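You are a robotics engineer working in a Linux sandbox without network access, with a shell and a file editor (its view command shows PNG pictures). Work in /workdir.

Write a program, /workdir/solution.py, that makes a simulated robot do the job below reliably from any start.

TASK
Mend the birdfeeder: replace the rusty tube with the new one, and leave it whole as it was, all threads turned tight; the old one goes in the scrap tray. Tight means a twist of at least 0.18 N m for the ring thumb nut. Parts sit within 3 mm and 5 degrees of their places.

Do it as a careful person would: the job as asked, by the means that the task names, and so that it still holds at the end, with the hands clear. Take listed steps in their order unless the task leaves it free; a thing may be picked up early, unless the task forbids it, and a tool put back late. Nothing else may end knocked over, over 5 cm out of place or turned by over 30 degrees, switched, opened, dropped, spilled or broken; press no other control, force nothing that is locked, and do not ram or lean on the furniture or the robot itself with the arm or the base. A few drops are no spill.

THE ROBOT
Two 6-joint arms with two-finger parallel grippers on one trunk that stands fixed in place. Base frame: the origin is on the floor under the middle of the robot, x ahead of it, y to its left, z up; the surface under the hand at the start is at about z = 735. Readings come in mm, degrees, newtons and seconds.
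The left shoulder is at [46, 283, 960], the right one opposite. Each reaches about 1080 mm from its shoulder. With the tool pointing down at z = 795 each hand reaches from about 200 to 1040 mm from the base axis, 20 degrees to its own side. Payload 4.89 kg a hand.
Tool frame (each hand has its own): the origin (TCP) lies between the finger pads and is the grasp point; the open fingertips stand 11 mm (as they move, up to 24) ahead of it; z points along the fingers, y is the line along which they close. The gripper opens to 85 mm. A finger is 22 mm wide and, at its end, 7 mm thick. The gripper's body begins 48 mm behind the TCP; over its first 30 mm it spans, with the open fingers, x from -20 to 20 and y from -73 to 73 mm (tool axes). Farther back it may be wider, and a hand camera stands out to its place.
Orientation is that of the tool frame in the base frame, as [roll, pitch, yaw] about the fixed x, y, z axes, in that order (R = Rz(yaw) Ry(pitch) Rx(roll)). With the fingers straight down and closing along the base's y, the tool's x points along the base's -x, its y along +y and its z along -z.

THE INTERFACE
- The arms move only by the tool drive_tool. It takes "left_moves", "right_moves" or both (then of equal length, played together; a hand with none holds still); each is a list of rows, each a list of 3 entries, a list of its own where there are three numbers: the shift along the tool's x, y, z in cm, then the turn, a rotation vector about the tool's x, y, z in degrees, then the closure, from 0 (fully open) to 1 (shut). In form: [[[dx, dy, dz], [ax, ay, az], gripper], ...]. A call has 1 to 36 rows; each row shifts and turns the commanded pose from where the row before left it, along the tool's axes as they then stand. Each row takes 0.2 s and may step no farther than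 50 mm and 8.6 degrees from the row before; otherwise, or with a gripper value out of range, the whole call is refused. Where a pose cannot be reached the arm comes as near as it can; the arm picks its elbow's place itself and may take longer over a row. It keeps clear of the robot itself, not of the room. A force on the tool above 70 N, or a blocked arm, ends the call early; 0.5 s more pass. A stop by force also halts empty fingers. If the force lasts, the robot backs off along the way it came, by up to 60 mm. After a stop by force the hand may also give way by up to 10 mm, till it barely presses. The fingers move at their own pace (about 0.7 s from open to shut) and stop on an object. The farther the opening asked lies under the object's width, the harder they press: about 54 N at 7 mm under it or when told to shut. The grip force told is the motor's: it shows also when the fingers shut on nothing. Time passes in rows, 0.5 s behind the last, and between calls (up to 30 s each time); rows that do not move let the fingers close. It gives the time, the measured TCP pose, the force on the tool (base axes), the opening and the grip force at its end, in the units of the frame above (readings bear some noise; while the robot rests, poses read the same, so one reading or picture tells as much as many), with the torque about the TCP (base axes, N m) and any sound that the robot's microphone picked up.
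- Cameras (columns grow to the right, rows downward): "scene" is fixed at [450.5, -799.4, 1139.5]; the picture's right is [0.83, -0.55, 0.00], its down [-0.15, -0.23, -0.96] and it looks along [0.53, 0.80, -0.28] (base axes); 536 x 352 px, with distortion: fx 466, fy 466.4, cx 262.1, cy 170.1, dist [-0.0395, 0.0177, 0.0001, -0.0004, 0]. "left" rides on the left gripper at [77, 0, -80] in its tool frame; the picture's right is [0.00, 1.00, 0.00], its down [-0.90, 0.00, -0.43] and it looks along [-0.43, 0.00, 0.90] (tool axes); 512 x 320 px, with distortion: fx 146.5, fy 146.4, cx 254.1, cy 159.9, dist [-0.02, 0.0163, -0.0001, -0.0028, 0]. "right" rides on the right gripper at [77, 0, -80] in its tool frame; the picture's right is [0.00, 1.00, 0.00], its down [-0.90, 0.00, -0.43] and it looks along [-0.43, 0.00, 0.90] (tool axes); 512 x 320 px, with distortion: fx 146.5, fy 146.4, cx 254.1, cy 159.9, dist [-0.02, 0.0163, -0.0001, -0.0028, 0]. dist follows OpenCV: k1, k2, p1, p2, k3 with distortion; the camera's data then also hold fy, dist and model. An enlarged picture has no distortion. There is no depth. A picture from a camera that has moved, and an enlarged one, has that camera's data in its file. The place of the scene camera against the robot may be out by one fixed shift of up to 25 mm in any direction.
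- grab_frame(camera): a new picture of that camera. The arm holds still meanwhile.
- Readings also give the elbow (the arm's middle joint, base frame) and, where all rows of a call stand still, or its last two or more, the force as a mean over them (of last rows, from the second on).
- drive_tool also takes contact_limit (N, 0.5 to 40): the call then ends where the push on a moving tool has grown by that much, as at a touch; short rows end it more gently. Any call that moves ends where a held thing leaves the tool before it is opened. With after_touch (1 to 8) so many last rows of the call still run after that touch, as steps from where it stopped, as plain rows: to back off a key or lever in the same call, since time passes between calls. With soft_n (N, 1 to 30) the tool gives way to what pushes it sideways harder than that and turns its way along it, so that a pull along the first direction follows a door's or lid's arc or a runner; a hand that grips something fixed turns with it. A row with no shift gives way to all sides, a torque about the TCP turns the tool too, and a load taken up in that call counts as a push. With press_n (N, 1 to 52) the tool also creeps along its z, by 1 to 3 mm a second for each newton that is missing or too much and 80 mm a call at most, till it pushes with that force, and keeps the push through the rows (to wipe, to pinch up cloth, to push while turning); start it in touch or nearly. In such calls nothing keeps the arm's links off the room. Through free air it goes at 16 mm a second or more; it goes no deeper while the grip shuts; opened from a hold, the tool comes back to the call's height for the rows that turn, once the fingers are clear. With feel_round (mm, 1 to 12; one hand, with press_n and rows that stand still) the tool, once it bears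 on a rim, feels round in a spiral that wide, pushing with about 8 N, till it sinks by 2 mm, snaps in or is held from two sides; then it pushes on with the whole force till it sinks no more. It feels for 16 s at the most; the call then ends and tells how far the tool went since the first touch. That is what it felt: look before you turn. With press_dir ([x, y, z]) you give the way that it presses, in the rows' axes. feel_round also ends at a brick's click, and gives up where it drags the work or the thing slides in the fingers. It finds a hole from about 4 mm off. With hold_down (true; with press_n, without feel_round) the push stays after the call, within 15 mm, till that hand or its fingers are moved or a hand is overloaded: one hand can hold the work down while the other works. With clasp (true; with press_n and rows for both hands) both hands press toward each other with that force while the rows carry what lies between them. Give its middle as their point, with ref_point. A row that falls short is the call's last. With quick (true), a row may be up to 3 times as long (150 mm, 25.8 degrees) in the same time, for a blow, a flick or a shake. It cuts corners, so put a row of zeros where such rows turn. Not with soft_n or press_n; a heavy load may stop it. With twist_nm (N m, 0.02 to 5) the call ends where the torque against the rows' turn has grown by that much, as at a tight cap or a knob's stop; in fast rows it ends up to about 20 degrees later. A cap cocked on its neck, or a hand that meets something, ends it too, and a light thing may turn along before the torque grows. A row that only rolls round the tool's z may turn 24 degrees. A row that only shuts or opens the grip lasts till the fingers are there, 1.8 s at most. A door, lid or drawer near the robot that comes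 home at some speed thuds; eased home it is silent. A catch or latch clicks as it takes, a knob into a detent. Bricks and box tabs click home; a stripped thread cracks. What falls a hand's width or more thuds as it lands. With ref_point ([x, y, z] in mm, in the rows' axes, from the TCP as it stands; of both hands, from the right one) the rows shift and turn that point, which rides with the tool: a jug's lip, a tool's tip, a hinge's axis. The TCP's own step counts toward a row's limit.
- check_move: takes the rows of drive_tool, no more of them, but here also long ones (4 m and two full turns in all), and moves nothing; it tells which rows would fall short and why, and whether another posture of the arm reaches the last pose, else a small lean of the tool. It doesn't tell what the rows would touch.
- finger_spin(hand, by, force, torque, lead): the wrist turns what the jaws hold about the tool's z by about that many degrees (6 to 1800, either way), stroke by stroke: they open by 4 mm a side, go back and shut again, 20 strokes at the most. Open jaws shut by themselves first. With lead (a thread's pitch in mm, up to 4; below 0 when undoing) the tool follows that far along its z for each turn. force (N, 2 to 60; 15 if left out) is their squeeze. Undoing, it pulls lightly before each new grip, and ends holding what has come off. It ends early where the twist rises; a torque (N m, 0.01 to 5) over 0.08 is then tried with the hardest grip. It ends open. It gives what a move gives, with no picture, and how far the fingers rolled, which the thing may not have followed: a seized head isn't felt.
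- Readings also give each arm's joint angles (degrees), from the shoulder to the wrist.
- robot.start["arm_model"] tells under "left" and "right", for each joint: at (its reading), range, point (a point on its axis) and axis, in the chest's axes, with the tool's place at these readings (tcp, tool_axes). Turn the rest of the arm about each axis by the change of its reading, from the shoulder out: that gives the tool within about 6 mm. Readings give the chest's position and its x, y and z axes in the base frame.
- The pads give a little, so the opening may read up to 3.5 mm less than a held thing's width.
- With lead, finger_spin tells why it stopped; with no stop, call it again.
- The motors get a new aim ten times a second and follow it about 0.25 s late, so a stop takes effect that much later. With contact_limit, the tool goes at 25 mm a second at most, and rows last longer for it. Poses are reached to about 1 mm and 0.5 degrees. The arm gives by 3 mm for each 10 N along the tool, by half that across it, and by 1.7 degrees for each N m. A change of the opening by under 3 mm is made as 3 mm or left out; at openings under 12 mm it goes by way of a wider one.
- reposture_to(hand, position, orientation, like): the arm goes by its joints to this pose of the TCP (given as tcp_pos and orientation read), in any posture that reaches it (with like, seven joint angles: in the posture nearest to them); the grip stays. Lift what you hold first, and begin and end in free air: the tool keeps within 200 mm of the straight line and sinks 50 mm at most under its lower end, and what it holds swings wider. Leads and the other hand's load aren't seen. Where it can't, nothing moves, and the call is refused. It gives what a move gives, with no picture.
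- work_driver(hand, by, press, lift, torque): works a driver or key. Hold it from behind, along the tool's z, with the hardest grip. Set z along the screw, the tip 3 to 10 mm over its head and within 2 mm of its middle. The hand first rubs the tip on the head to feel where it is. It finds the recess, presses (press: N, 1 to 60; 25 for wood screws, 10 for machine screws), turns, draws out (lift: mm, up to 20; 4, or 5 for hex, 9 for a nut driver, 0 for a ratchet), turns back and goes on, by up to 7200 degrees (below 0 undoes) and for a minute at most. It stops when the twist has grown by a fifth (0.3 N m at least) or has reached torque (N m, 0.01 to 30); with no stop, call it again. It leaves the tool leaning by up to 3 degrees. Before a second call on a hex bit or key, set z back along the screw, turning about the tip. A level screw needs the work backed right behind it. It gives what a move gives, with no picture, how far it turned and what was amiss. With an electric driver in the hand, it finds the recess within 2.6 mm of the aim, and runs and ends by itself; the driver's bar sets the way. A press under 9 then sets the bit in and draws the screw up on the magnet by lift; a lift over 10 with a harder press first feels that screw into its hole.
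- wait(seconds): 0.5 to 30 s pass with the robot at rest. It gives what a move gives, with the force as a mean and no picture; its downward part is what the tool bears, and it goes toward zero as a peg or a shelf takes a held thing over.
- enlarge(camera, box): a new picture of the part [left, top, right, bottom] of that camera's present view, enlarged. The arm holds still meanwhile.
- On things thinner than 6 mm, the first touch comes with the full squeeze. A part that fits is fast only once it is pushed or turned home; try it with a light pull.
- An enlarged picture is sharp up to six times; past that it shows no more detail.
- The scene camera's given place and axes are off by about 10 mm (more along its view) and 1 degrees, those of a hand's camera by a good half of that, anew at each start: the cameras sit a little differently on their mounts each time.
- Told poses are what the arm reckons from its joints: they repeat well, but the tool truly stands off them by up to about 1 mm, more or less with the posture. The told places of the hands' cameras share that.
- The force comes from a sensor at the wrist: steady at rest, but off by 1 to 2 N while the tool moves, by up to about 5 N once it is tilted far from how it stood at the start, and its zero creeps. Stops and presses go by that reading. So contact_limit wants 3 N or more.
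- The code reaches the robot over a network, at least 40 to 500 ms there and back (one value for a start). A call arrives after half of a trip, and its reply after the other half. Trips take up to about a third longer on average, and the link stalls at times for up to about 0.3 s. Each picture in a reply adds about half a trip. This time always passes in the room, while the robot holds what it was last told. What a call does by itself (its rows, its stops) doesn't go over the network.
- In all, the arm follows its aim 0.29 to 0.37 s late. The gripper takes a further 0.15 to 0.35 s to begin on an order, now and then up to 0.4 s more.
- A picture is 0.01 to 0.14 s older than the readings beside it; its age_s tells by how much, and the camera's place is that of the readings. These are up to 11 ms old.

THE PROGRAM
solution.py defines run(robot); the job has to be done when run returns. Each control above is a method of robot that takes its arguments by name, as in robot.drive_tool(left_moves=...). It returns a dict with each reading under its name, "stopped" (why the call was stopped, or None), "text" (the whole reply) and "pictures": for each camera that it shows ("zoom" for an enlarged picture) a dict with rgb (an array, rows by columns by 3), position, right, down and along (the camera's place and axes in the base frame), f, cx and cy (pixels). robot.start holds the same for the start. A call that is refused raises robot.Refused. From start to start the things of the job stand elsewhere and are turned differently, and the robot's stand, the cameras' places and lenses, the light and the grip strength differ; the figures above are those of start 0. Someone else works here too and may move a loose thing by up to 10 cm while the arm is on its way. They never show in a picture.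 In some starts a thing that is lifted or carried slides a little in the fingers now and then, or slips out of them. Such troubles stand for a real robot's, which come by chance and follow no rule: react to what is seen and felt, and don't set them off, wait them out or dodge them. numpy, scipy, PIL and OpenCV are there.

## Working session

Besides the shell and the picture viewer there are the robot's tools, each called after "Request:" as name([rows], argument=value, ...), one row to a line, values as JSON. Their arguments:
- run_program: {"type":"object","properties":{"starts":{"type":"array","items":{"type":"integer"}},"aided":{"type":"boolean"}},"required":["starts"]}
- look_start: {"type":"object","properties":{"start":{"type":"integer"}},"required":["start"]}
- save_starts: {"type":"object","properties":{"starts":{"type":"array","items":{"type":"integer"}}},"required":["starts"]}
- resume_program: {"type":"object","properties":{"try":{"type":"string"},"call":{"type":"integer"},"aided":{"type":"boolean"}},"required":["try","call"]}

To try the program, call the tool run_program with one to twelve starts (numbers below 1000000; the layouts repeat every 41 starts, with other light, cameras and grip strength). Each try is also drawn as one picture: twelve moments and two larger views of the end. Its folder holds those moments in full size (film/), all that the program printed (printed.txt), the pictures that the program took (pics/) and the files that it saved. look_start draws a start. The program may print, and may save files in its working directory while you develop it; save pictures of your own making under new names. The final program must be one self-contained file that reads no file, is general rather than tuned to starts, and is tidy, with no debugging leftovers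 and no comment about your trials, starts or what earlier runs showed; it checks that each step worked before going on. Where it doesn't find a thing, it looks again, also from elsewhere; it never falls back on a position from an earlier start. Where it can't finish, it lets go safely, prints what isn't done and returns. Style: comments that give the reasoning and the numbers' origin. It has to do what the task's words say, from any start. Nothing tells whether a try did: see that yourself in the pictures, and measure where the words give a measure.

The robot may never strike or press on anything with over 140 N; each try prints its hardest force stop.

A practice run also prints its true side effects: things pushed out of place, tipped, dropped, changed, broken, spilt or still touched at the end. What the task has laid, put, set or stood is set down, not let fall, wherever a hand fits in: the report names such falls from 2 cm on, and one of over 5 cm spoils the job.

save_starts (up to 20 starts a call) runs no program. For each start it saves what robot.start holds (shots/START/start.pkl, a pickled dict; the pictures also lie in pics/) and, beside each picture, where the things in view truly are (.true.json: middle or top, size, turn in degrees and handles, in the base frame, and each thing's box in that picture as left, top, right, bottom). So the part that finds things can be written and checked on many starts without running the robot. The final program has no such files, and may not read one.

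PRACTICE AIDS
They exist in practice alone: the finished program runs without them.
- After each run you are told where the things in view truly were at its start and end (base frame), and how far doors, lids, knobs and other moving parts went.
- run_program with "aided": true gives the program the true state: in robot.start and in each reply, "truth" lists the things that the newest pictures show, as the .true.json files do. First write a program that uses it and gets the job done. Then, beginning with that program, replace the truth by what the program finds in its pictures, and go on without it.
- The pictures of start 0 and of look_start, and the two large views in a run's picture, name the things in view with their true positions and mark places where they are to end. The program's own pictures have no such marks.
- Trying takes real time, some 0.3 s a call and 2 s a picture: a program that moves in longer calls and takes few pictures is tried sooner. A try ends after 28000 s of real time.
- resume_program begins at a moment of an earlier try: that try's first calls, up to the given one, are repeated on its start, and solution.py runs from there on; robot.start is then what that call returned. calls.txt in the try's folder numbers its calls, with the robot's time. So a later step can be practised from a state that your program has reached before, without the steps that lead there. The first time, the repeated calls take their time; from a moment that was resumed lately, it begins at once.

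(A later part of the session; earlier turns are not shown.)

View /workdir/runs/016_start9/film/11_905s.png

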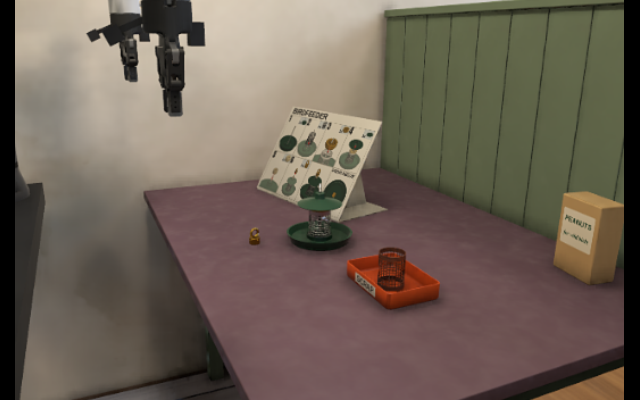

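```bash
cd /workdir; ls; wc -l src/*.py; cat build.sh; cat src/a_head.py
```

```text
aided1.py
aided2.py
ba.py
build.sh
cal.pkl
cs.py
dd.py
dev.py
ds.py
ed.py
fk.py
inj.py
lastv.py
lg.sh
lib0.py
lib1.py
log.txt
mkinj.py
mos.py
ov.py
pics
pm.py
reg.py
rl.py
runs
sh.py
shots
shp.py
sm.py
sol.py
solution.py
src
src_v1
start0
t.py
t2.py
t3.py
t4.py
tab.py
tv.py
v
vis0.py
  207 src/a_head.py
  358 src/b_vision.py
  204 src/c_arm.py
  761 src/d_job.py
 1530 total
cd /workdir; cat src/[a-z]_*.py > sol.py; python -m pyflakes sol.py 2>/dev/null
if [ "$1" = final ]; then cp sol.py solution.py; elif [ -n "$1" ]; then cat sol.py "$@" > solution.py; fi
"""Mend the birdfeeder: swap its rusty tube for the new one.

The feeder is a stack on a threaded rod that stands in a dish: tube, brass collar, roof,
spacer bead, ring thumb nut. The program takes the stack off from the top, sets the parts
down on free table, stands the old tube in the scrap tray, and builds the stack up again
round the new tube. Every place comes from the hand cameras: the outline of a part's known
shape is fitted to the picture. Units are mm, degrees, newtons and newton metres.
"""
import contextlib
import math
from dataclasses import dataclass

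import cv2
import numpy as np
from scipy.ndimage import binary_fill_holes, label
from scipy.optimize import least_squares, minimize
from scipy.spatial.transform import Rotation

TABLE = 735.0  # height of the work surface, from the robot's description
X, Y, Z = np.eye(3)


class Trouble(Exception):
    """The job cannot go on."""


class Setback(Trouble):
    """A move went wrong: the part has to be looked for and taken anew."""


# --------------------------------------------------------------------------- geometry

def norm(v):
    return float(np.linalg.norm(v))


def unit(v):
    return v / np.linalg.norm(v, axis=-1, keepdims=True)


def turn(vector):
    """Rotation matrix of a rotation vector in degrees."""
    return Rotation.from_rotvec(vector, degrees=True).as_matrix()


def turn_of(matrix):
    return Rotation.from_matrix(matrix).as_rotvec(degrees=True)


def angle(a, b):
    return math.degrees(math.atan2(norm(np.cross(a, b)), a @ b))


def aligning(a, b):
    """The smallest rotation that takes direction a to direction b."""
    axis = np.cross(a, b)
    return turn(angle(a, b) * (unit(axis) if norm(axis) > 1e-9 else X))


def on_table(point, height=0.0):
    return np.array([point[0], point[1], TABLE + height])


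class Pose:
    """A place p and axes R. A part's origin is the middle of its foot, its z its axis."""

    def __init__(self, p, R=np.eye(3)):
        self.p, self.R = np.array(p, float), R

    def __matmul__(self, other):
        return Pose(self(other.p), self.R @ other.R)

    def __call__(self, points):
        return points @ self.R.T + self.p

    def inverse(self):
        return Pose(-self.R.T @ self.p, self.R.T)

    def shifted(self, by):
        return Pose(self.p + by, self.R)

    def turned(self, rotation, pivot):
        return Pose(pivot + rotation @ (self.p - pivot), rotation @ self.R)

    @property
    def z(self):
        return self.R[:, 2]

    @property
    def tilt(self):
        return angle(self.z, Z)


# --------------------------------------------------------------------------- the things

CIRCLE = np.linspace(0, 2 * np.pi, 96, endpoint=False)


def lathe(*circles):
    """Points on circles (radius, height) round the z axis."""
    return np.concatenate([np.stack([r * np.cos(CIRCLE), r * np.sin(CIRCLE), 0 * CIRCLE + h], 1)
                           for r, h in circles])


def ring(radius, wire, height):
    """Points on a ring that stands in the xz plane."""
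    a, b = np.meshgrid(CIRCLE[::2], CIRCLE[::6])
    r = radius + wire * np.cos(b)
    points = np.stack([r * np.cos(a), wire * np.sin(b), height + r * np.sin(a)], -1)
    return points.reshape(-1, 3)


def rectangle(half_x, half_y, corner, height):
    """Points all round a rectangle with rounded corners."""
    edge = np.stack([np.cos(CIRCLE), np.sin(CIRCLE)], 1)
    edge *= (half_x, half_y) / np.abs(edge).max(1, keepdims=True)
    limit = np.array([half_x, half_y]) - corner
    inner = np.clip(edge, -limit, limit)
    return np.column_stack([inner + corner * unit(edge - inner), 0 * CIRCLE + height])


@dataclass(eq=False)
class Thing:
    name: str
    colour: str
    pieces: list            # point sets; their convex hulls together give the outline
    seat: float = 0.0       # height of its foot over the table in the whole feeder
    grip: float = 0.0       # height on its axis at which the pads take it ...
    bite: float = 8.0       # ... this far behind the fingertips
    width: float = 0.0      # its width there
    leans: tuple = (0, 8)   # angles between tool and axis at which it can go on the rod
    side_grip: float = 0.0  # grip height when it has to be stood up first; 0: no such grip
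    reversible: bool = False
    mesh: bool = False
    sheen: tuple = ()       # other colours that it shows: brass is rust in shade, cream in glare

    def __post_init__(self):
        self.points = np.concatenate(self.pieces)
        self.radius = np.linalg.norm(self.pieces[0][:, :2], axis=1).max()
        self.height = self.points[:, 2].max()
        self.middle = Z * self.height / 2
        self.size = np.linalg.norm(self.points - self.middle, axis=1).max()

    def at(self, pose):
        return [pose(piece) for piece in self.pieces]


# Sizes are the parts' own, measured from their outlines in calibrated close-ups.
ROD_TOP = 147.5
PITCH = 2.0             # of the rod's thread
THREAD = 8.0            # length of thread that the tight nut covers
HOOPS = np.arange(9.2, 58, 6)   # heights of a tube's wire hoops
TUBE_WALL = lathe(*[(27, h) for h in range(0, 73, 8)])
# The rod would meet the palm if a tube were taken from straight above, hence its lean.
TUBE = dict(pieces=[TUBE_WALL], seat=11, grip=57, bite=12, width=54, leans=(35, 40),
            side_grip=50, reversible=True, mesh=True)
OLD_TUBE = Thing("rusty tube", "rust", **TUBE)
NEW_TUBE = Thing("new tube", "silver", **TUBE)
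# Collar, roof and bead are taken as deep as can be: the fingertips end 1 to 2 mm over the
# tube's rim, the roof's slope and the roof's knob.
COLLAR = Thing("brass collar", "gold",
               [lathe((27.3, 7), (27.3, 18.8)), lathe((22.7, 0), (22.7, 7))],
               seat=76, grip=14, bite=6, width=55, side_grip=14, sheen=("rust", "cream"))
ROOF = Thing("roof", "green",
             [lathe((55.1, 0), (55.1, 1.7), (33, 8), (12, 14)), lathe((12, 14), (12, 29))],
             seat=95, grip=23.5, width=24)
BEAD = Thing("spacer bead", "cream", [lathe((9.2, 0), (11.1, 1.9), (11.1, 11.9), (9.1, 14))],
             seat=124, grip=10, width=22, side_grip=11, reversible=True)
# The nut is held by the flat of its ring, where it cannot spin in the fingers.
NUT = Thing("ring thumb nut", "gold", [lathe((12.7, 0), (12.7, 16.1)), ring(10.5, 2.7, 27)],
            seat=138, grip=27, width=6, leans=(0,), side_grip=13, sheen=("rust",))
WHOLE = [NEW_TUBE, COLLAR, ROOF, BEAD, NUT]

DISH = Thing("dish", "green", [lathe((68, 0), (81.1, 25))])
FEEDER = Thing("feeder", "green", DISH.pieces + [ROOF.pieces[0] + Z * ROOF.seat])
TRAY = Thing("scrap tray", "orange",
             [np.concatenate([rectangle(58.7, 83.5, 10, 0), rectangle(60.5, 85.3, 10, 33.5)])])
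DISH_FLOOR, TRAY_FLOOR = 8.0, 4.0
# Floor, socket ring, rim and rod of the dish, as things to keep the hand off.
DISH_SURFACE = np.concatenate(
    [lathe((30, 17), (42, 9), (54, 8), (66, 7), (73, 16), (77, 25), (81, 25))[::2],
     lathe(*[(3, h) for h in np.linspace(15, ROD_TOP, 24)])[::16]])


def fingertip(opening):
    """How far the fingertips stand ahead of the TCP. They swing on 57 mm links, which gives
    the stated 11 mm when open and 24 mm when shut."""
    return math.sqrt(57 ** 2 - (opening / 2 - 6.3) ** 2) - 33


def hand_boxes(shut, opening):
    """Boxes (low corner, high corner) round the +y half of the hand, in tool axes, while the
    fingers move between two openings. The first is the fingertip."""
    inner, outer, tip = shut / 2, opening / 2, fingertip(shut)
    return np.array([[(-11.5, inner, tip - 8), (11.5, outer + 8, tip)],
                     [(-13, inner, tip - 28), (13, outer + 20, tip - 8)],
                     [(-19, inner, -48), (19, outer + 31, tip - 28)],
                     [(-20, 0, -78), (20, 73, -48)],       # palm and knuckles
                     [(-60, 0, -242), (45, 45, -78)],      # body, up to the wrist
                     [(45, 0, -125), (100, 16, -73)]])     # camera


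def hand_corners(shut, opening):
    """The eight corners of each box, for both halves of the hand."""
    boxes = hand_boxes(shut, opening)
    half = np.stack([boxes[:, pick, (0, 1, 2)] for pick in np.ndindex(2, 2, 2)], 1)
    return np.concatenate([half, half * (1, -1, 1)])
```

```bash
cd /workdir; cat src/b_vision.py
```

```text
# --------------------------------------------------------------------------- pictures

def chroma(rgb):
    """Log ratios red/green and blue/green, which shade leaves alone, and brightness."""
    rgb = rgb.astype(np.float32) + 4  # the offset calms the grain in dark places
    return np.log(rgb[..., 0] / rgb[..., 1]), np.log(rgb[..., 2] / rgb[..., 1]), rgb.mean(-1)


def table_tint(rgb):
    """The mauve table as one camera sees it; all colours are judged against it."""
    red, blue, light = chroma(rgb)
    mauve = (red > 0.1) & (red < 0.45) & (blue > -0.1) & (blue < 0.25) & (light > 50)
    if mauve.mean() < 0.05:
        raise Trouble("the table is not in view")
    return [float(np.median(channel[mauve])) for channel in (red, blue, light)]


def camera_pose(picture):
    return Pose(picture["position"], np.stack([picture[k] for k in ("right", "down", "along")], 1))


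class View:
    """One enlarged (so undistorted) hand-camera picture, sorted into colours."""

    def __init__(self, picture, tint, mount, tool, opening):
        self.rgb = picture["rgb"].astype(np.float32)
        self.told = camera_pose(picture)
        self.f, self.centre = picture["f"], np.array([picture["cx"], picture["cy"]])
        self.remount(mount)
        red, blue, light = chroma(cv2.GaussianBlur(self.rgb, (0, 0), 0.8))
        red, blue, light = red - tint[0], blue - tint[1], light / tint[2]
        self.red, self.light = red, light
        # Typical (red, blue) against the table: green paint (-0.55, -0.3), brass (0.05, -1.1),
        # bead (-0.15, -0.25), rust and tray (0.5, -0.5), steel and fingers (-0.22, -0.05).
        # The limits lie between these; a glint on brass is paler but very bright.
        reddish = (red > 0.15) & (blue < -0.08) & (blue > -0.4 - red)
        dull = (red + light / 4 < 0.6) | (light < 0.35)     # the tray is redder or brighter
        grey = (red < -0.09) & (red > -0.36) & (blue > -0.16)
        self.masks = {
            "table": (abs(red) < 0.08) & (abs(blue) < 0.1),
            "green": (red < -0.33) & (blue > -0.55),
            "gold": (red > -0.4) & (red < 0.5) & ((blue < -0.55) | (blue < -0.3) & (light > 1.6)),
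            "cream": (abs(red + 0.13) < 0.17) & (abs(blue + 0.35) < 0.2) & (light > 0.7),
            "rust": reddish & dull,
            "orange": reddish & ~dull,
            "silver": grey & (light > 0.75),
        }
        # The pads take on the colour of what is near them, so the fingers are cut out.
        corners = hand_corners(opening, opening)
        self.clear = self.cover([tool(box) for box in corners[[0, 1, 2, 3, 6, 7, 8, 9]]]) == 0
        for mask in self.masks.values():
            mask &= self.clear

    def remount(self, mount):
        """Correct the told camera pose by a shift and a turn in the camera's own axes."""
        self.eye = self.told @ Pose(mount[:3], turn(mount[3:]))

    def project(self, points):
        q = (points - self.eye.p) @ self.eye.R
        return q[..., :2] / np.maximum(q[..., 2:], 1.0) * self.f + self.centre

    def ray(self, pixel):
        return unit(self.eye.R @ np.append((pixel - self.centre) / self.f, 1))

    def scale(self, point):
        """Pixels per mm at a point."""
        return self.f / max((point - self.eye.p) @ self.eye.z, 1.0)

    def cover(self, pieces, shrink=1):
        """Mask of the pixels that the pieces' hulls cover."""
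        mask = np.zeros((self.rgb.shape[0] // shrink, self.rgb.shape[1] // shrink), np.uint8)
        for piece in pieces:
            pixels = np.clip((self.project(piece) + 0.5) / shrink - 0.5, -2000, 2000)
            cv2.fillConvexPoly(mask, cv2.convexHull((pixels * 16).astype(np.int32)), 1, shift=4)
        return mask

    def evidence(self, thing, point):
        """Masks of the thing's colour and of sure background. Grey is neither: it may be a
        finger in front. Gaps in a mesh, between spokes or in the ring count as the thing."""
        own, scale = self.masks[thing.colour], self.scale(point)
        near = grown(own, 8 * scale)
        for colour in thing.sheen:
            own = own | self.masks[colour] & near
        gap = 9 * scale if thing.mesh else 3
        own = ~grown(~grown(own, gap), gap)
        holes, _ = label(binary_fill_holes(own) & ~own)
        small = np.bincount(holes.ravel()) < (2 * thing.radius * scale) ** 2
        own = (own | (holes > 0) & small[holes]) & self.clear
        back = np.any([mask for colour, mask in self.masks.items() if colour != "silver"], 0)
        return own, back & ~own


def grown(mask, size):
    size = int(size) | 1
    return cv2.dilate(mask.astype(np.uint8),
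                      cv2.getStructuringElement(cv2.MORPH_ELLIPSE, (size, size))) > 0


def sample(image, pixels, outside=0):
    pixels = pixels.astype(np.float32)
    return cv2.remap(image.astype(np.float32), pixels[..., 0], pixels[..., 1], cv2.INTER_LINEAR,
                     borderMode=cv2.BORDER_CONSTANT, borderValue=outside)


class Outline:
    """Points on the outline of posed pieces, each paired with the picture's edge near it."""

    def __init__(self, view, pieces, own, back, span):
        self.view = view
        points = np.concatenate(pieces)
        pixels = view.project(points)
        rows, start = [], 0
        for i, piece in enumerate(pieces):
            first, second, share, normal = self.spread(pixels[start:start + len(piece)])
            first, second, start = first + start, second + start, start + len(piece)
            at = pixels[first] * (1 - share) + pixels[second] * share
            bare = sample(view.cover(pieces[:i] + pieces[i + 1:]), (at + normal)[None])[0] < 0.5
            rows.append([column[bare] for column in (first, second, share, normal, at)])
        first, second, share, normal, at = (np.concatenate(column) for column in zip(*rows))
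        offset, found, visible = self.edges(at, normal, own, back, span)
        self.samples, self.visible = len(at), int(visible.sum())
        self.first, self.second, self.share = first[found], second[found], share[found]
        self.normal, self.edge = normal[found], (at + offset[:, None] * normal)[found]

    @staticmethod
    def spread(pixels, count=90):
        """Evenly spaced places on the hull, each between two points, and outward normals."""
        first = cv2.convexHull(pixels.astype(np.float32), returnPoints=False)[:, 0]
        second = np.roll(first, -1)
        side = pixels[second] - pixels[first]
        length = np.linalg.norm(side, axis=1) + 1e-9
        end = np.cumsum(length)
        way = (np.arange(count) + 0.5) * end[-1] / count
        i = np.searchsorted(end, way)
        normal = np.stack([side[i, 1], -side[i, 0]], 1) / length[i, None]
        normal *= np.sign(((pixels[first[i]] - pixels.mean(0)) * normal).sum())
        return first[i], second[i], (1 - (end[i] - way) / length[i])[:, None], normal

    def edges(self, at, normal, own, back, span):
        """Along each normal find where the thing's colour gives way to background, then the
        steepest change of colour close by, to a fraction of a pixel."""
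        steps = np.arange(-span - 5, span + 5.01, 0.5)
        line = at[:, None] + steps[None, :, None] * normal[:, None]
        own, back, rgb = sample(own, line), sample(back, line), sample(self.view.rgb, line)
        each, inner = np.arange(len(at)), steps[10:-10]

        def mean(values, low, high):
            return np.mean([values[:, 10 + k:len(steps) - 10 + k]
                            for k in range(low, high + 1)], 0)

        step = np.minimum(mean(own, -8, -3), mean(back, 3, 8))
        best = np.argmax(step - 0.1 * abs(inner) / span
                         + 0.3 * (mean(own, -4, 0) - mean(own, 0, 4)), 1)
        found = step[each, best] > 0.7
        # A square root evens out bright and shaded faces, so a highlight does not pull.
        near = np.sqrt(rgb[each[:, None], best[:, None] + 10 + np.arange(-6, 7)])
        slope = np.linalg.norm(near[:, 2:] - near[:, :-2], axis=-1)
        peak = np.argmax(slope[:, 1:-1] * np.exp(-(np.arange(-4, 5) / 5) ** 2), 1) + 1
        before, top, after = (slope[each, peak + k] for k in (-1, 0, 1))
        fine = np.clip((before - after) / np.minimum(2 * (before - 2 * top + after), -1e-6), -1, 1)
        known = own + back
        middle = len(inner) // 2
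        visible = (mean(known, -8, -3)[:, middle] > 0.7) & (mean(known, 3, 8)[:, middle] > 0.7)
        return inner[best] + 0.5 * (peak - 5 + fine), found, visible | found

    def misfit(self, pieces):
        """Distance in pixels of each paired point from its edge."""
        points = np.concatenate(pieces)
        points = points[self.first] * (1 - self.share) + points[self.second] * self.share
        return ((self.view.project(points) - self.edge) * self.normal).sum(1)


# --------------------------------------------------------------------------- fitting poses

class Guess:
    """A rough pose and how far it may be out: three shifts and three turns (about the thing's
    middle) along the given axes. A spread of 0 holds that freedom fixed."""

    def __init__(self, thing, pose, spread, axes=np.eye(3)):
        self.thing, self.pose, self.axes = thing, pose, axes
        self.spread = np.diag(np.array(spread, float))[np.nonzero(spread)]
        self.count = len(self.spread)

    def __call__(self, x):
        move = x @ self.spread
        pose = self.pose.turned(turn(self.axes @ move[3:]), self.pose(self.thing.middle))
        return pose.shifted(self.axes @ move[:3])


def descend(cost, start, size):
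    simplex = np.vstack([start, start + size * np.eye(len(start))])
    return minimize(cost, start, method="Nelder-Mead", options=dict(
        initial_simplex=simplex, xatol=0.02, fatol=np.inf, maxfev=50 * len(start)))


def fit_area(views, guesses, alike):
    """Of the guesses, the one (and its setting) whose shape best covers the thing's colour.
    Pixels that known pieces of a like colour account for are worth next to nothing."""
    thing = guesses[0].thing
    worth = []
    for view in views:
        own, back = view.evidence(thing, guesses[0].pose.p)
        gain = own * (1 - 0.97 * grown(view.cover(alike), 7)) - back
        worth.append(cv2.resize(gain, (own.shape[1] // 2, own.shape[0] // 2),
                                interpolation=cv2.INTER_AREA))
    sparse = [piece[::3] for piece in thing.pieces]

    def cost_of(guess):
        def cost(x):
            pose = guess(x)
            pieces = [pose(piece) for piece in sparse]
            return x @ x - sum(cv2.sumElems(w * view.cover(pieces, 2))[0]
                               for view, w in zip(views, worth))
        return cost

    tries = [(descend(cost_of(guess), np.zeros(guess.count), 1), guess) for guess in guesses]
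    tries.sort(key=lambda entry: entry[0].fun)
    tries = [(descend(cost_of(guess), found.x, 0.3), guess) for found, guess in tries[:3]]
    found, guess = min(tries, key=lambda entry: entry[0].fun)
    return guess, found.x


def fit_edges(views, guess, x):
    """Refine a setting on the picture's edges. Returns the pose and the share of the visible
    outline that lies on an edge."""
    thing = guess.thing
    masks = [view.evidence(thing, guess.pose.p) for view in views]
    for span in (10, 5, 3):
        outlines = [Outline(view, thing.at(guess(x)), *mask, span)
                    for view, mask in zip(views, masks)]

        def misfit(x):
            pieces = thing.at(guess(x))
            return np.concatenate([outline.misfit(pieces) for outline in outlines])

        x = least_squares(lambda x: np.append(misfit(x), x), x, loss="soft_l1", f_scale=0.7).x
    # 1.5 px is the blur of a picture; close up, chamfers and glare shift an edge by 0.75 mm.
    close = max(1.5, 0.75 * views[0].scale(guess(x).p))
    visible = max(sum(outline.visible for outline in outlines),
                  0.3 * sum(outline.samples for outline in outlines))
    return guess(x), (abs(misfit(x)) < close).sum() / visible


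def mesh_score(view, pose):
    """A function that tells how well poses near a given one explain the new tube in a view.
    The tube mirrors its surroundings, so its outline is unsure. But its hoops and rim shine
    against the places half a mesh over and under them, and its bands are smooth between
    sharp borders."""
    eye = pose.inverse()(view.eye.p)
    # What shines is the side of a wire toward the camera, 0.6 mm off its middle.
    hoops = lathe(*[(26.5, h) for h in (*HOOPS, 72, 72)])[::3] + 0.6 * unit(eye * (1, 1, 0))
    borders = lathe(*[(27, h) for h in (9, 11, 61, 63, 72, 72)])[::3]
    bands = lathe(*[(27, h) for h in (2, 4.5, 7, 65, 67.5, 70)])[::3]
    points = np.concatenate([hoops, hoops + 3 * Z, hoops - 3 * Z])
    scale = view.scale(pose.p)
    light = cv2.GaussianBlur(np.log(view.light), (0, 0), 0.4 * scale)
    # Grain changes the light by a few percent a mm, a wire by far more than 15.
    rough = np.tanh(np.hypot(*np.gradient(light)) * scale / 0.15)
    light, rough = (np.where(view.clear, image, np.nan) for image in (light, rough))
    # Hoops on the far side are half hidden; on the near side they only shine when seen from
    # 17 degrees or more above. The bands count as far as they face the camera.
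    steep = np.clip((unit(view.eye.p - pose(hoops))[:, 2] - 0.3) / 0.05, -1, 1)
    shine = 1 + (hoops[:, :2] @ eye[:2] > 0) * steep
    front = np.clip((unit(bands * (1, 1, 0)) * unit(eye - bands)).sum(1) - 0.3, 0, 1)

    def score(poses):
        def values(image, points):
            return sample(image, view.project(np.array([pose(points) for pose in poses])), np.nan)

        on, over, under = np.split(values(light, points), 3, 1)
        lines = np.nan_to_num(np.tanh((on - (over + under) / 2) / 0.2)) @ shine / shine.sum()
        ends = np.nan_to_num(values(rough, borders) - values(rough, bands)) @ front
        return 1.3 * lines + ends / (front.sum() + 10)  # each gives about half of a full match

    return score


def fit_mesh(views, guess, x, scatter):
    """Refine a setting of the new tube. Returns the pose and the match, as fit_edges does."""
    scores = [mesh_score(view, guess(x)) for view in views]

    def match(settings):
        poses = [guess(setting) for setting in settings]
        return np.mean([score(poses) for score in scores], 0)

    # The hoops repeat, so there are many near misses: scatter first, then climb from the best.
    starts = x + np.random.default_rng(0).normal(0, scatter, (400 * guess.count, guess.count))
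    matches = np.concatenate([match(batch) for batch in np.split(starts, guess.count)])
    found = min((descend(lambda s: 0.003 * s @ s - match([s])[0], starts[i], 0.1)
                 for i in np.argsort(-matches)[:6]), key=lambda result: result.fun)
    return guess(found.x), match([found.x])[0]


def fit(views, guesses, alike):
    """The best pose near any of the guesses, and how well it matches. The area finds a thing
    from farther off; straight from the first guess, neighbours do not mislead."""
    guess, x = fit_area(views, guesses, alike)
    first, start = guesses[0], np.zeros(guesses[0].count)
    if guess.thing is NEW_TUBE:
        fits = fit_mesh(views, guess, x, 0.3), fit_mesh(views, first, start, 0.8)
    else:
        fits = fit_edges(views, guess, x), fit_edges(views, first, start)
    return max(fits, key=lambda found: found[1])


def better(simple, other):
    """Of two fits, the simple one unless the other matches clearly better."""
    return other if other[1] > simple[1] + 0.05 else simple


# The table as a grid of 4 mm cells, wider than either arm can reach.
CELL = 4.0
GRID = np.stack(np.meshgrid(np.arange(250, 1200, CELL), np.arange(-750, 800, CELL), [TABLE],
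                            indexing="ij"), -1)[:, :, 0]


def sightings(view, thing, alike, ground):
    """Places where the thing may be, best first: a patch of its colour with ground (table, or
    the given mask) on two opposite sides. That rules out the pictures on the leaflet."""
    pixels = view.project(GRID + thing.middle)
    own = sample(view.masks[thing.colour] & ~grown(view.cover(alike), 5), pixels)
    patch = int(1.4 * thing.radius / CELL) | 1
    own = cv2.blur(own, (patch, patch))
    floor = cv2.blur(sample(view.masks["table"] | ground, pixels), (3, 3))
    flanked = 0
    for direction in CIRCLE[:48:6]:
        shift = np.rint((thing.size + 10) / CELL * np.array([math.cos(direction),
                                                             math.sin(direction)])).astype(int)
        flanked = np.maximum(flanked, np.minimum(np.roll(floor, shift, (0, 1)),
                                                 np.roll(floor, -shift, (0, 1))))
    score, places = own * flanked, []
    while score.max() > 0.2 and len(places) < 3:
        places.append(GRID[np.unravel_index(score.argmax(), score.shape)])
        score[np.linalg.norm(GRID - places[-1], axis=-1) < 2 * thing.size + 10] = 0
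    return places


def shifted_guesses(thing, pose, spread):
    """The thing as it stood or lay, but shifted on its floor and perhaps turned on it."""
    has_heading = thing in (NUT, TRAY) or 20 < pose.tilt < 160
    headings = (0, 60, 120) if thing is NUT and spread > 8 else (0,)
    return [Guess(thing, pose.turned(turn(heading * Z), pose(thing.middle)),
                  (spread, spread, 0, 0, 0, 2 * spread * has_heading)) for heading in headings]


def fallen_guesses(thing, point):
    """The ways that a thing may lie on a floor at a point: on its side or upside down."""
    ways = [] if thing.reversible else [turn(180 * X)]
    if thing is not ROOF:
        ways += [turn(heading * Z) @ turn(90 * X)
                 for heading in range(0, 180 if thing.reversible else 360, 45)]
    if thing is NUT:  # it cannot stand on its ring, but the ring may lie flat or on edge
        ways = ways[1:] + [way @ turn(90 * Z) for way in ways[1:]]
    poses = [Pose(point - way @ thing.middle, way) for way in ways]
    return [shifted_guesses(thing, pose.shifted(Z * (point[2] - pose(thing.points)[:, 2].min())),
                            8)[0] for pose in poses]
```

```bash
cd /workdir; cat src/c_arm.py
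```

```text
# --------------------------------------------------------------------------- the arms

OPEN = 85.0
WRIST_LIMIT = 160.0     # the last joint ends at 175 degrees


def roomy(width):
    """An opening that leaves 11 mm on each side of a part, and the nut's ring room to turn."""
    return min(OPEN, max(width + 22, 40))


@dataclass
class Load:
    thing: Thing
    pose: Pose      # in tool axes
    width: float


class Arm:
    """One arm with its hand and camera. drive_tool moves relative to the commanded pose, which
    it does not tell, so the arm keeps its own account of it (aim)."""

    def __init__(self, robot, side):
        self.robot, self.side, self.reply = robot, side, robot.start
        self.outer = 1 if side == "left" else -1
        self.base = np.array([60, 420 * self.outer, 960.0])  # where joints 1 and 2 meet
        self.home = self.facing(np.array([420, 300 * self.outer, 1120.0]), -Z)
        self.room = 450.0   # how far out the forearm may swing: for now, as far as at home
        self.aim, self.opening, self.load = self.pose, OPEN, None
        self.lens = robot.start["pictures"][side]
        self.camera = self.pose.inverse() @ camera_pose(self.lens)
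        self.mount, self.tint = np.zeros(6), None

    def reading(self, name):
        return self.reply[f"{self.side}_{name}"]

    @property
    def pose(self):
        axes = Rotation.from_euler("xyz", self.reading("orientation"), degrees=True)
        return Pose(self.reading("tcp_pos"), axes.as_matrix())

    @property
    def carried(self):
        return self.pose @ self.load.pose

    # Link sizes are those of the arm model: upper arm and forearm 817 together, then links of
    # 133.5 (sideways) and 100 to the wrist, which lies 242 behind the TCP.

    def plane(self, point, z):
        """Outward and sideways direction of the arm's plane for a TCP and tool direction."""
        out = (point - 242 * z - self.base)[:2]
        heading = math.atan2(out[1], out[0]) + self.outer * math.asin(min(1, 133.5 / norm(out)))
        outward = np.array([math.cos(heading), math.sin(heading), 0])
        return outward, np.cross(Z, outward)

    def facing(self, point, z, roll=0.0):
        """The tool pose along z with the last joint turned by roll, clockwise, from its middle."""
        x = unit(np.cross(self.plane(point, z)[1], z))
        return Pose(point, np.column_stack([x, np.cross(z, x), z]) @ turn(roll * Z))

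    def roll_of(self, tool):
        x = self.facing(tool.p, tool.z).R.T @ tool.R[:, 0]
        return math.degrees(math.atan2(x[1], x[0]))

    def forearm_end(self, tool):
        return tool.p - 242 * tool.z + 100 * self.facing(tool.p, tool.z).R[:, 0]

    def reach(self, tool):
        """How much farther the arm could stretch at this pose."""
        end = self.forearm_end(tool) - self.base
        return 817 - math.hypot(end @ self.plane(tool.p, tool.z)[0], end[2])

    def cramped(self, tool):
        """Whether the forearm would swing out farther than there is known to be room."""
        forearm = self.forearm_end(tool) + 133.5 * self.outer * self.plane(tool.p, tool.z)[1]
        return forearm[1] * self.outer > self.room

    def within_reach(self, tool):
        """The pose, leant outward about the fingertips if the arm is too short for it."""
        for _ in range(40):
            if self.reach(tool) >= 2:
                return tool
            tool = tool.turned(turn(-self.plane(tool.p, tool.z)[1]), tool(24 * Z))
        raise Setback("a place is out of reach")

    def lowest(self, tool):
        """Height of the lowest point of hand and load."""
        points = hand_corners(self.load.width if self.load else self.opening, self.opening)
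        points = points.reshape(-1, 3)
        if self.load:
            points = np.concatenate([points, self.load.pose(self.load.thing.points)])
        return tool(points)[:, 2].min()

    def path(self, target, step=35.0):
        """Poses on a straight line, turning so that the last joint never meets its end."""
        start = self.aim
        swing = turn_of(aligning(start.z, target.z))
        first, last = self.roll_of(start), self.roll_of(target)
        count = math.ceil(max(norm(target.p - start.p) / step,
                              math.hypot(norm(swing), last - first) / 7, 1))
        return [self.facing(start.p + share * (target.p - start.p), turn(share * swing) @ start.z,
                            first + share * (last - first))
                for share in np.arange(1, count + 1) / count]

    def follow(self, poses, **options):
        """Drive through the poses. Returns why the move was stopped, if it was."""
        rows, last = [], self.aim
        for pose in poses:
            step = last.inverse() @ pose
            spin = turn_of(step.R)
            only_rolls = norm(step.p[:2]) + norm(spin[:2]) < 1e-6
            # A row may hold 50 mm and 8.6 degrees, or 24 degrees of pure roll.
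            count = math.ceil(max(norm(step.p) / 48, norm(spin) / (23.9 if only_rolls else 8.5), 1))
            rows += [(turn(-spin * i / count) @ step.p / count, spin / count) for i in range(count)]
            last = pose
        closure = 1.0 if self.load else float(1 - self.opening / OPEN)
        rows = [[np.round(shift / 10, 5).tolist(), np.round(spin, 4).tolist(), closure]
                for shift, spin in rows]
        for i in range(0, len(rows), 36):
            self.reply = self.robot.drive_tool(**{f"{self.side}_moves": rows[i:i + 36]}, **options)
            if self.reply["stopped"]:
                break
        stopped = self.reply["stopped"]
        self.aim = self.pose if stopped or "press_n" in options else last
        if self.load and (self.reading("gripper_force") < 8
                          or abs(self.reading("width") - self.load.width) > 3.5):
            name = self.load.thing.name
            self.release()
            raise Setback(f"the {name} slipped from the fingers")
        return stopped

    def glide(self, poses):
        """Follow poses through free air, and correct the account of the aim by where the tool
        comes to rest: poses are reached to 1 mm and 0.5 degrees, more is the account's error."""
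        if self.follow([self.within_reach(pose) for pose in poses]):
            raise Setback(f"the {self.side} arm was stopped: {self.reply['stopped']}")
        shift, spin = self.pose.p - self.aim.p, turn_of(self.pose.R @ self.aim.R.T)
        gain = 1.0 if norm(shift) > 1.6 or norm(spin) > 0.6 else 0.35
        self.aim = Pose(self.aim.p + gain * shift, turn(gain * spin) @ self.aim.R)

    def move(self, target, step=35.0):
        self.glide(self.path(target, step))

    def settle(self, target):
        """Move, and once or twice again if the tool stands off by more than it need."""
        target = self.within_reach(target)
        for _ in range(3):
            self.move(target, 15)
            if norm(self.pose.p - target.p) < 0.9 and angle(self.pose.z, target.z) < 0.4:
                break

    def probe(self, poses, limit=4.0):
        """Follow poses till a touch; the force reading is good to 2 N in motion."""
        return self.follow([self.within_reach(pose) for pose in poses], contact_limit=limit)

    def open(self, opening):
        self.load, self.opening = None, opening
        self.follow([self.aim])

    def release(self):
        self.open(roomy(self.load.width))

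    def close(self, width):
        """Shut the fingers. Returns whether they stopped on something of about that width."""
        self.opening = 0.0
        self.follow([self.aim])
        self.opening = self.reading("width")
        return abs(self.opening - width) < 3.5 and self.reading("gripper_force") > 15

    def look(self, point, radius):
        """An enlarged picture of what lies within a radius of a point."""
        eye = self.pose @ self.camera @ Pose(self.mount[:3], turn(self.mount[3:]))
        x, y, depth = eye.inverse()(point)
        scale = self.lens["f"] / max(depth, 30)
        size = np.array(self.lens["rgb"].shape[1::-1])
        half = size / 2 * np.clip(2 * radius * scale / size[1], 1 / 6, 1)  # sharp up to 6 times
        middle = np.clip((self.lens["cx"] + x * scale, self.lens["cy"] + y * scale),
                         half, size - half)
        box = [int(edge) for edge in np.rint([*(middle - half), *(middle + half)])]
        picture = self.robot.enlarge(camera=self.side, box=box)["pictures"]["zoom"]
        self.tint = self.tint or table_tint(picture["rgb"])
        return View(picture, self.tint, self.mount, self.pose, self.reading("width"))

    def awkwardness(self, tool, shut, opening, obstacles, roll=0.0):
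        """How poor a pose is to work in (0 is ideal); infinite if it is out of reach or the hand
        would touch the table or one of the obstacle points."""
        if angle(tool.z, -Z) > 57 or self.cramped(tool):
            return math.inf
        spare, wrist = self.reach(tool), self.roll_of(tool)
        body = tool(hand_corners(shut, opening)[[3, 4, 5, 9, 10, 11]])[..., 2].min()
        forearm = self.forearm_end(tool)[2] - 70  # the housing there, with some air
        if spare < 3 or abs(wrist) > WRIST_LIMIT or min(body - 8, forearm - 15) < TABLE:
            return math.inf
        points = tool.inverse()(obstacles)
        points[:, 1] = abs(points[:, 1])
        gap = min(np.linalg.norm(points - np.clip(points, low, high), axis=1).min()
                  for low, high in hand_boxes(shut, opening))
        if gap < 1:
            return math.inf
        outward, sideways = self.plane(tool.p, tool.z)
        return (abs(wrist - roll) / 100 + max(0, 1 - spare / 25) + max(0, 12 - gap) / 6
                + abs(tool.z @ sideways) + 3 * max(0, -tool.z @ outward))
```

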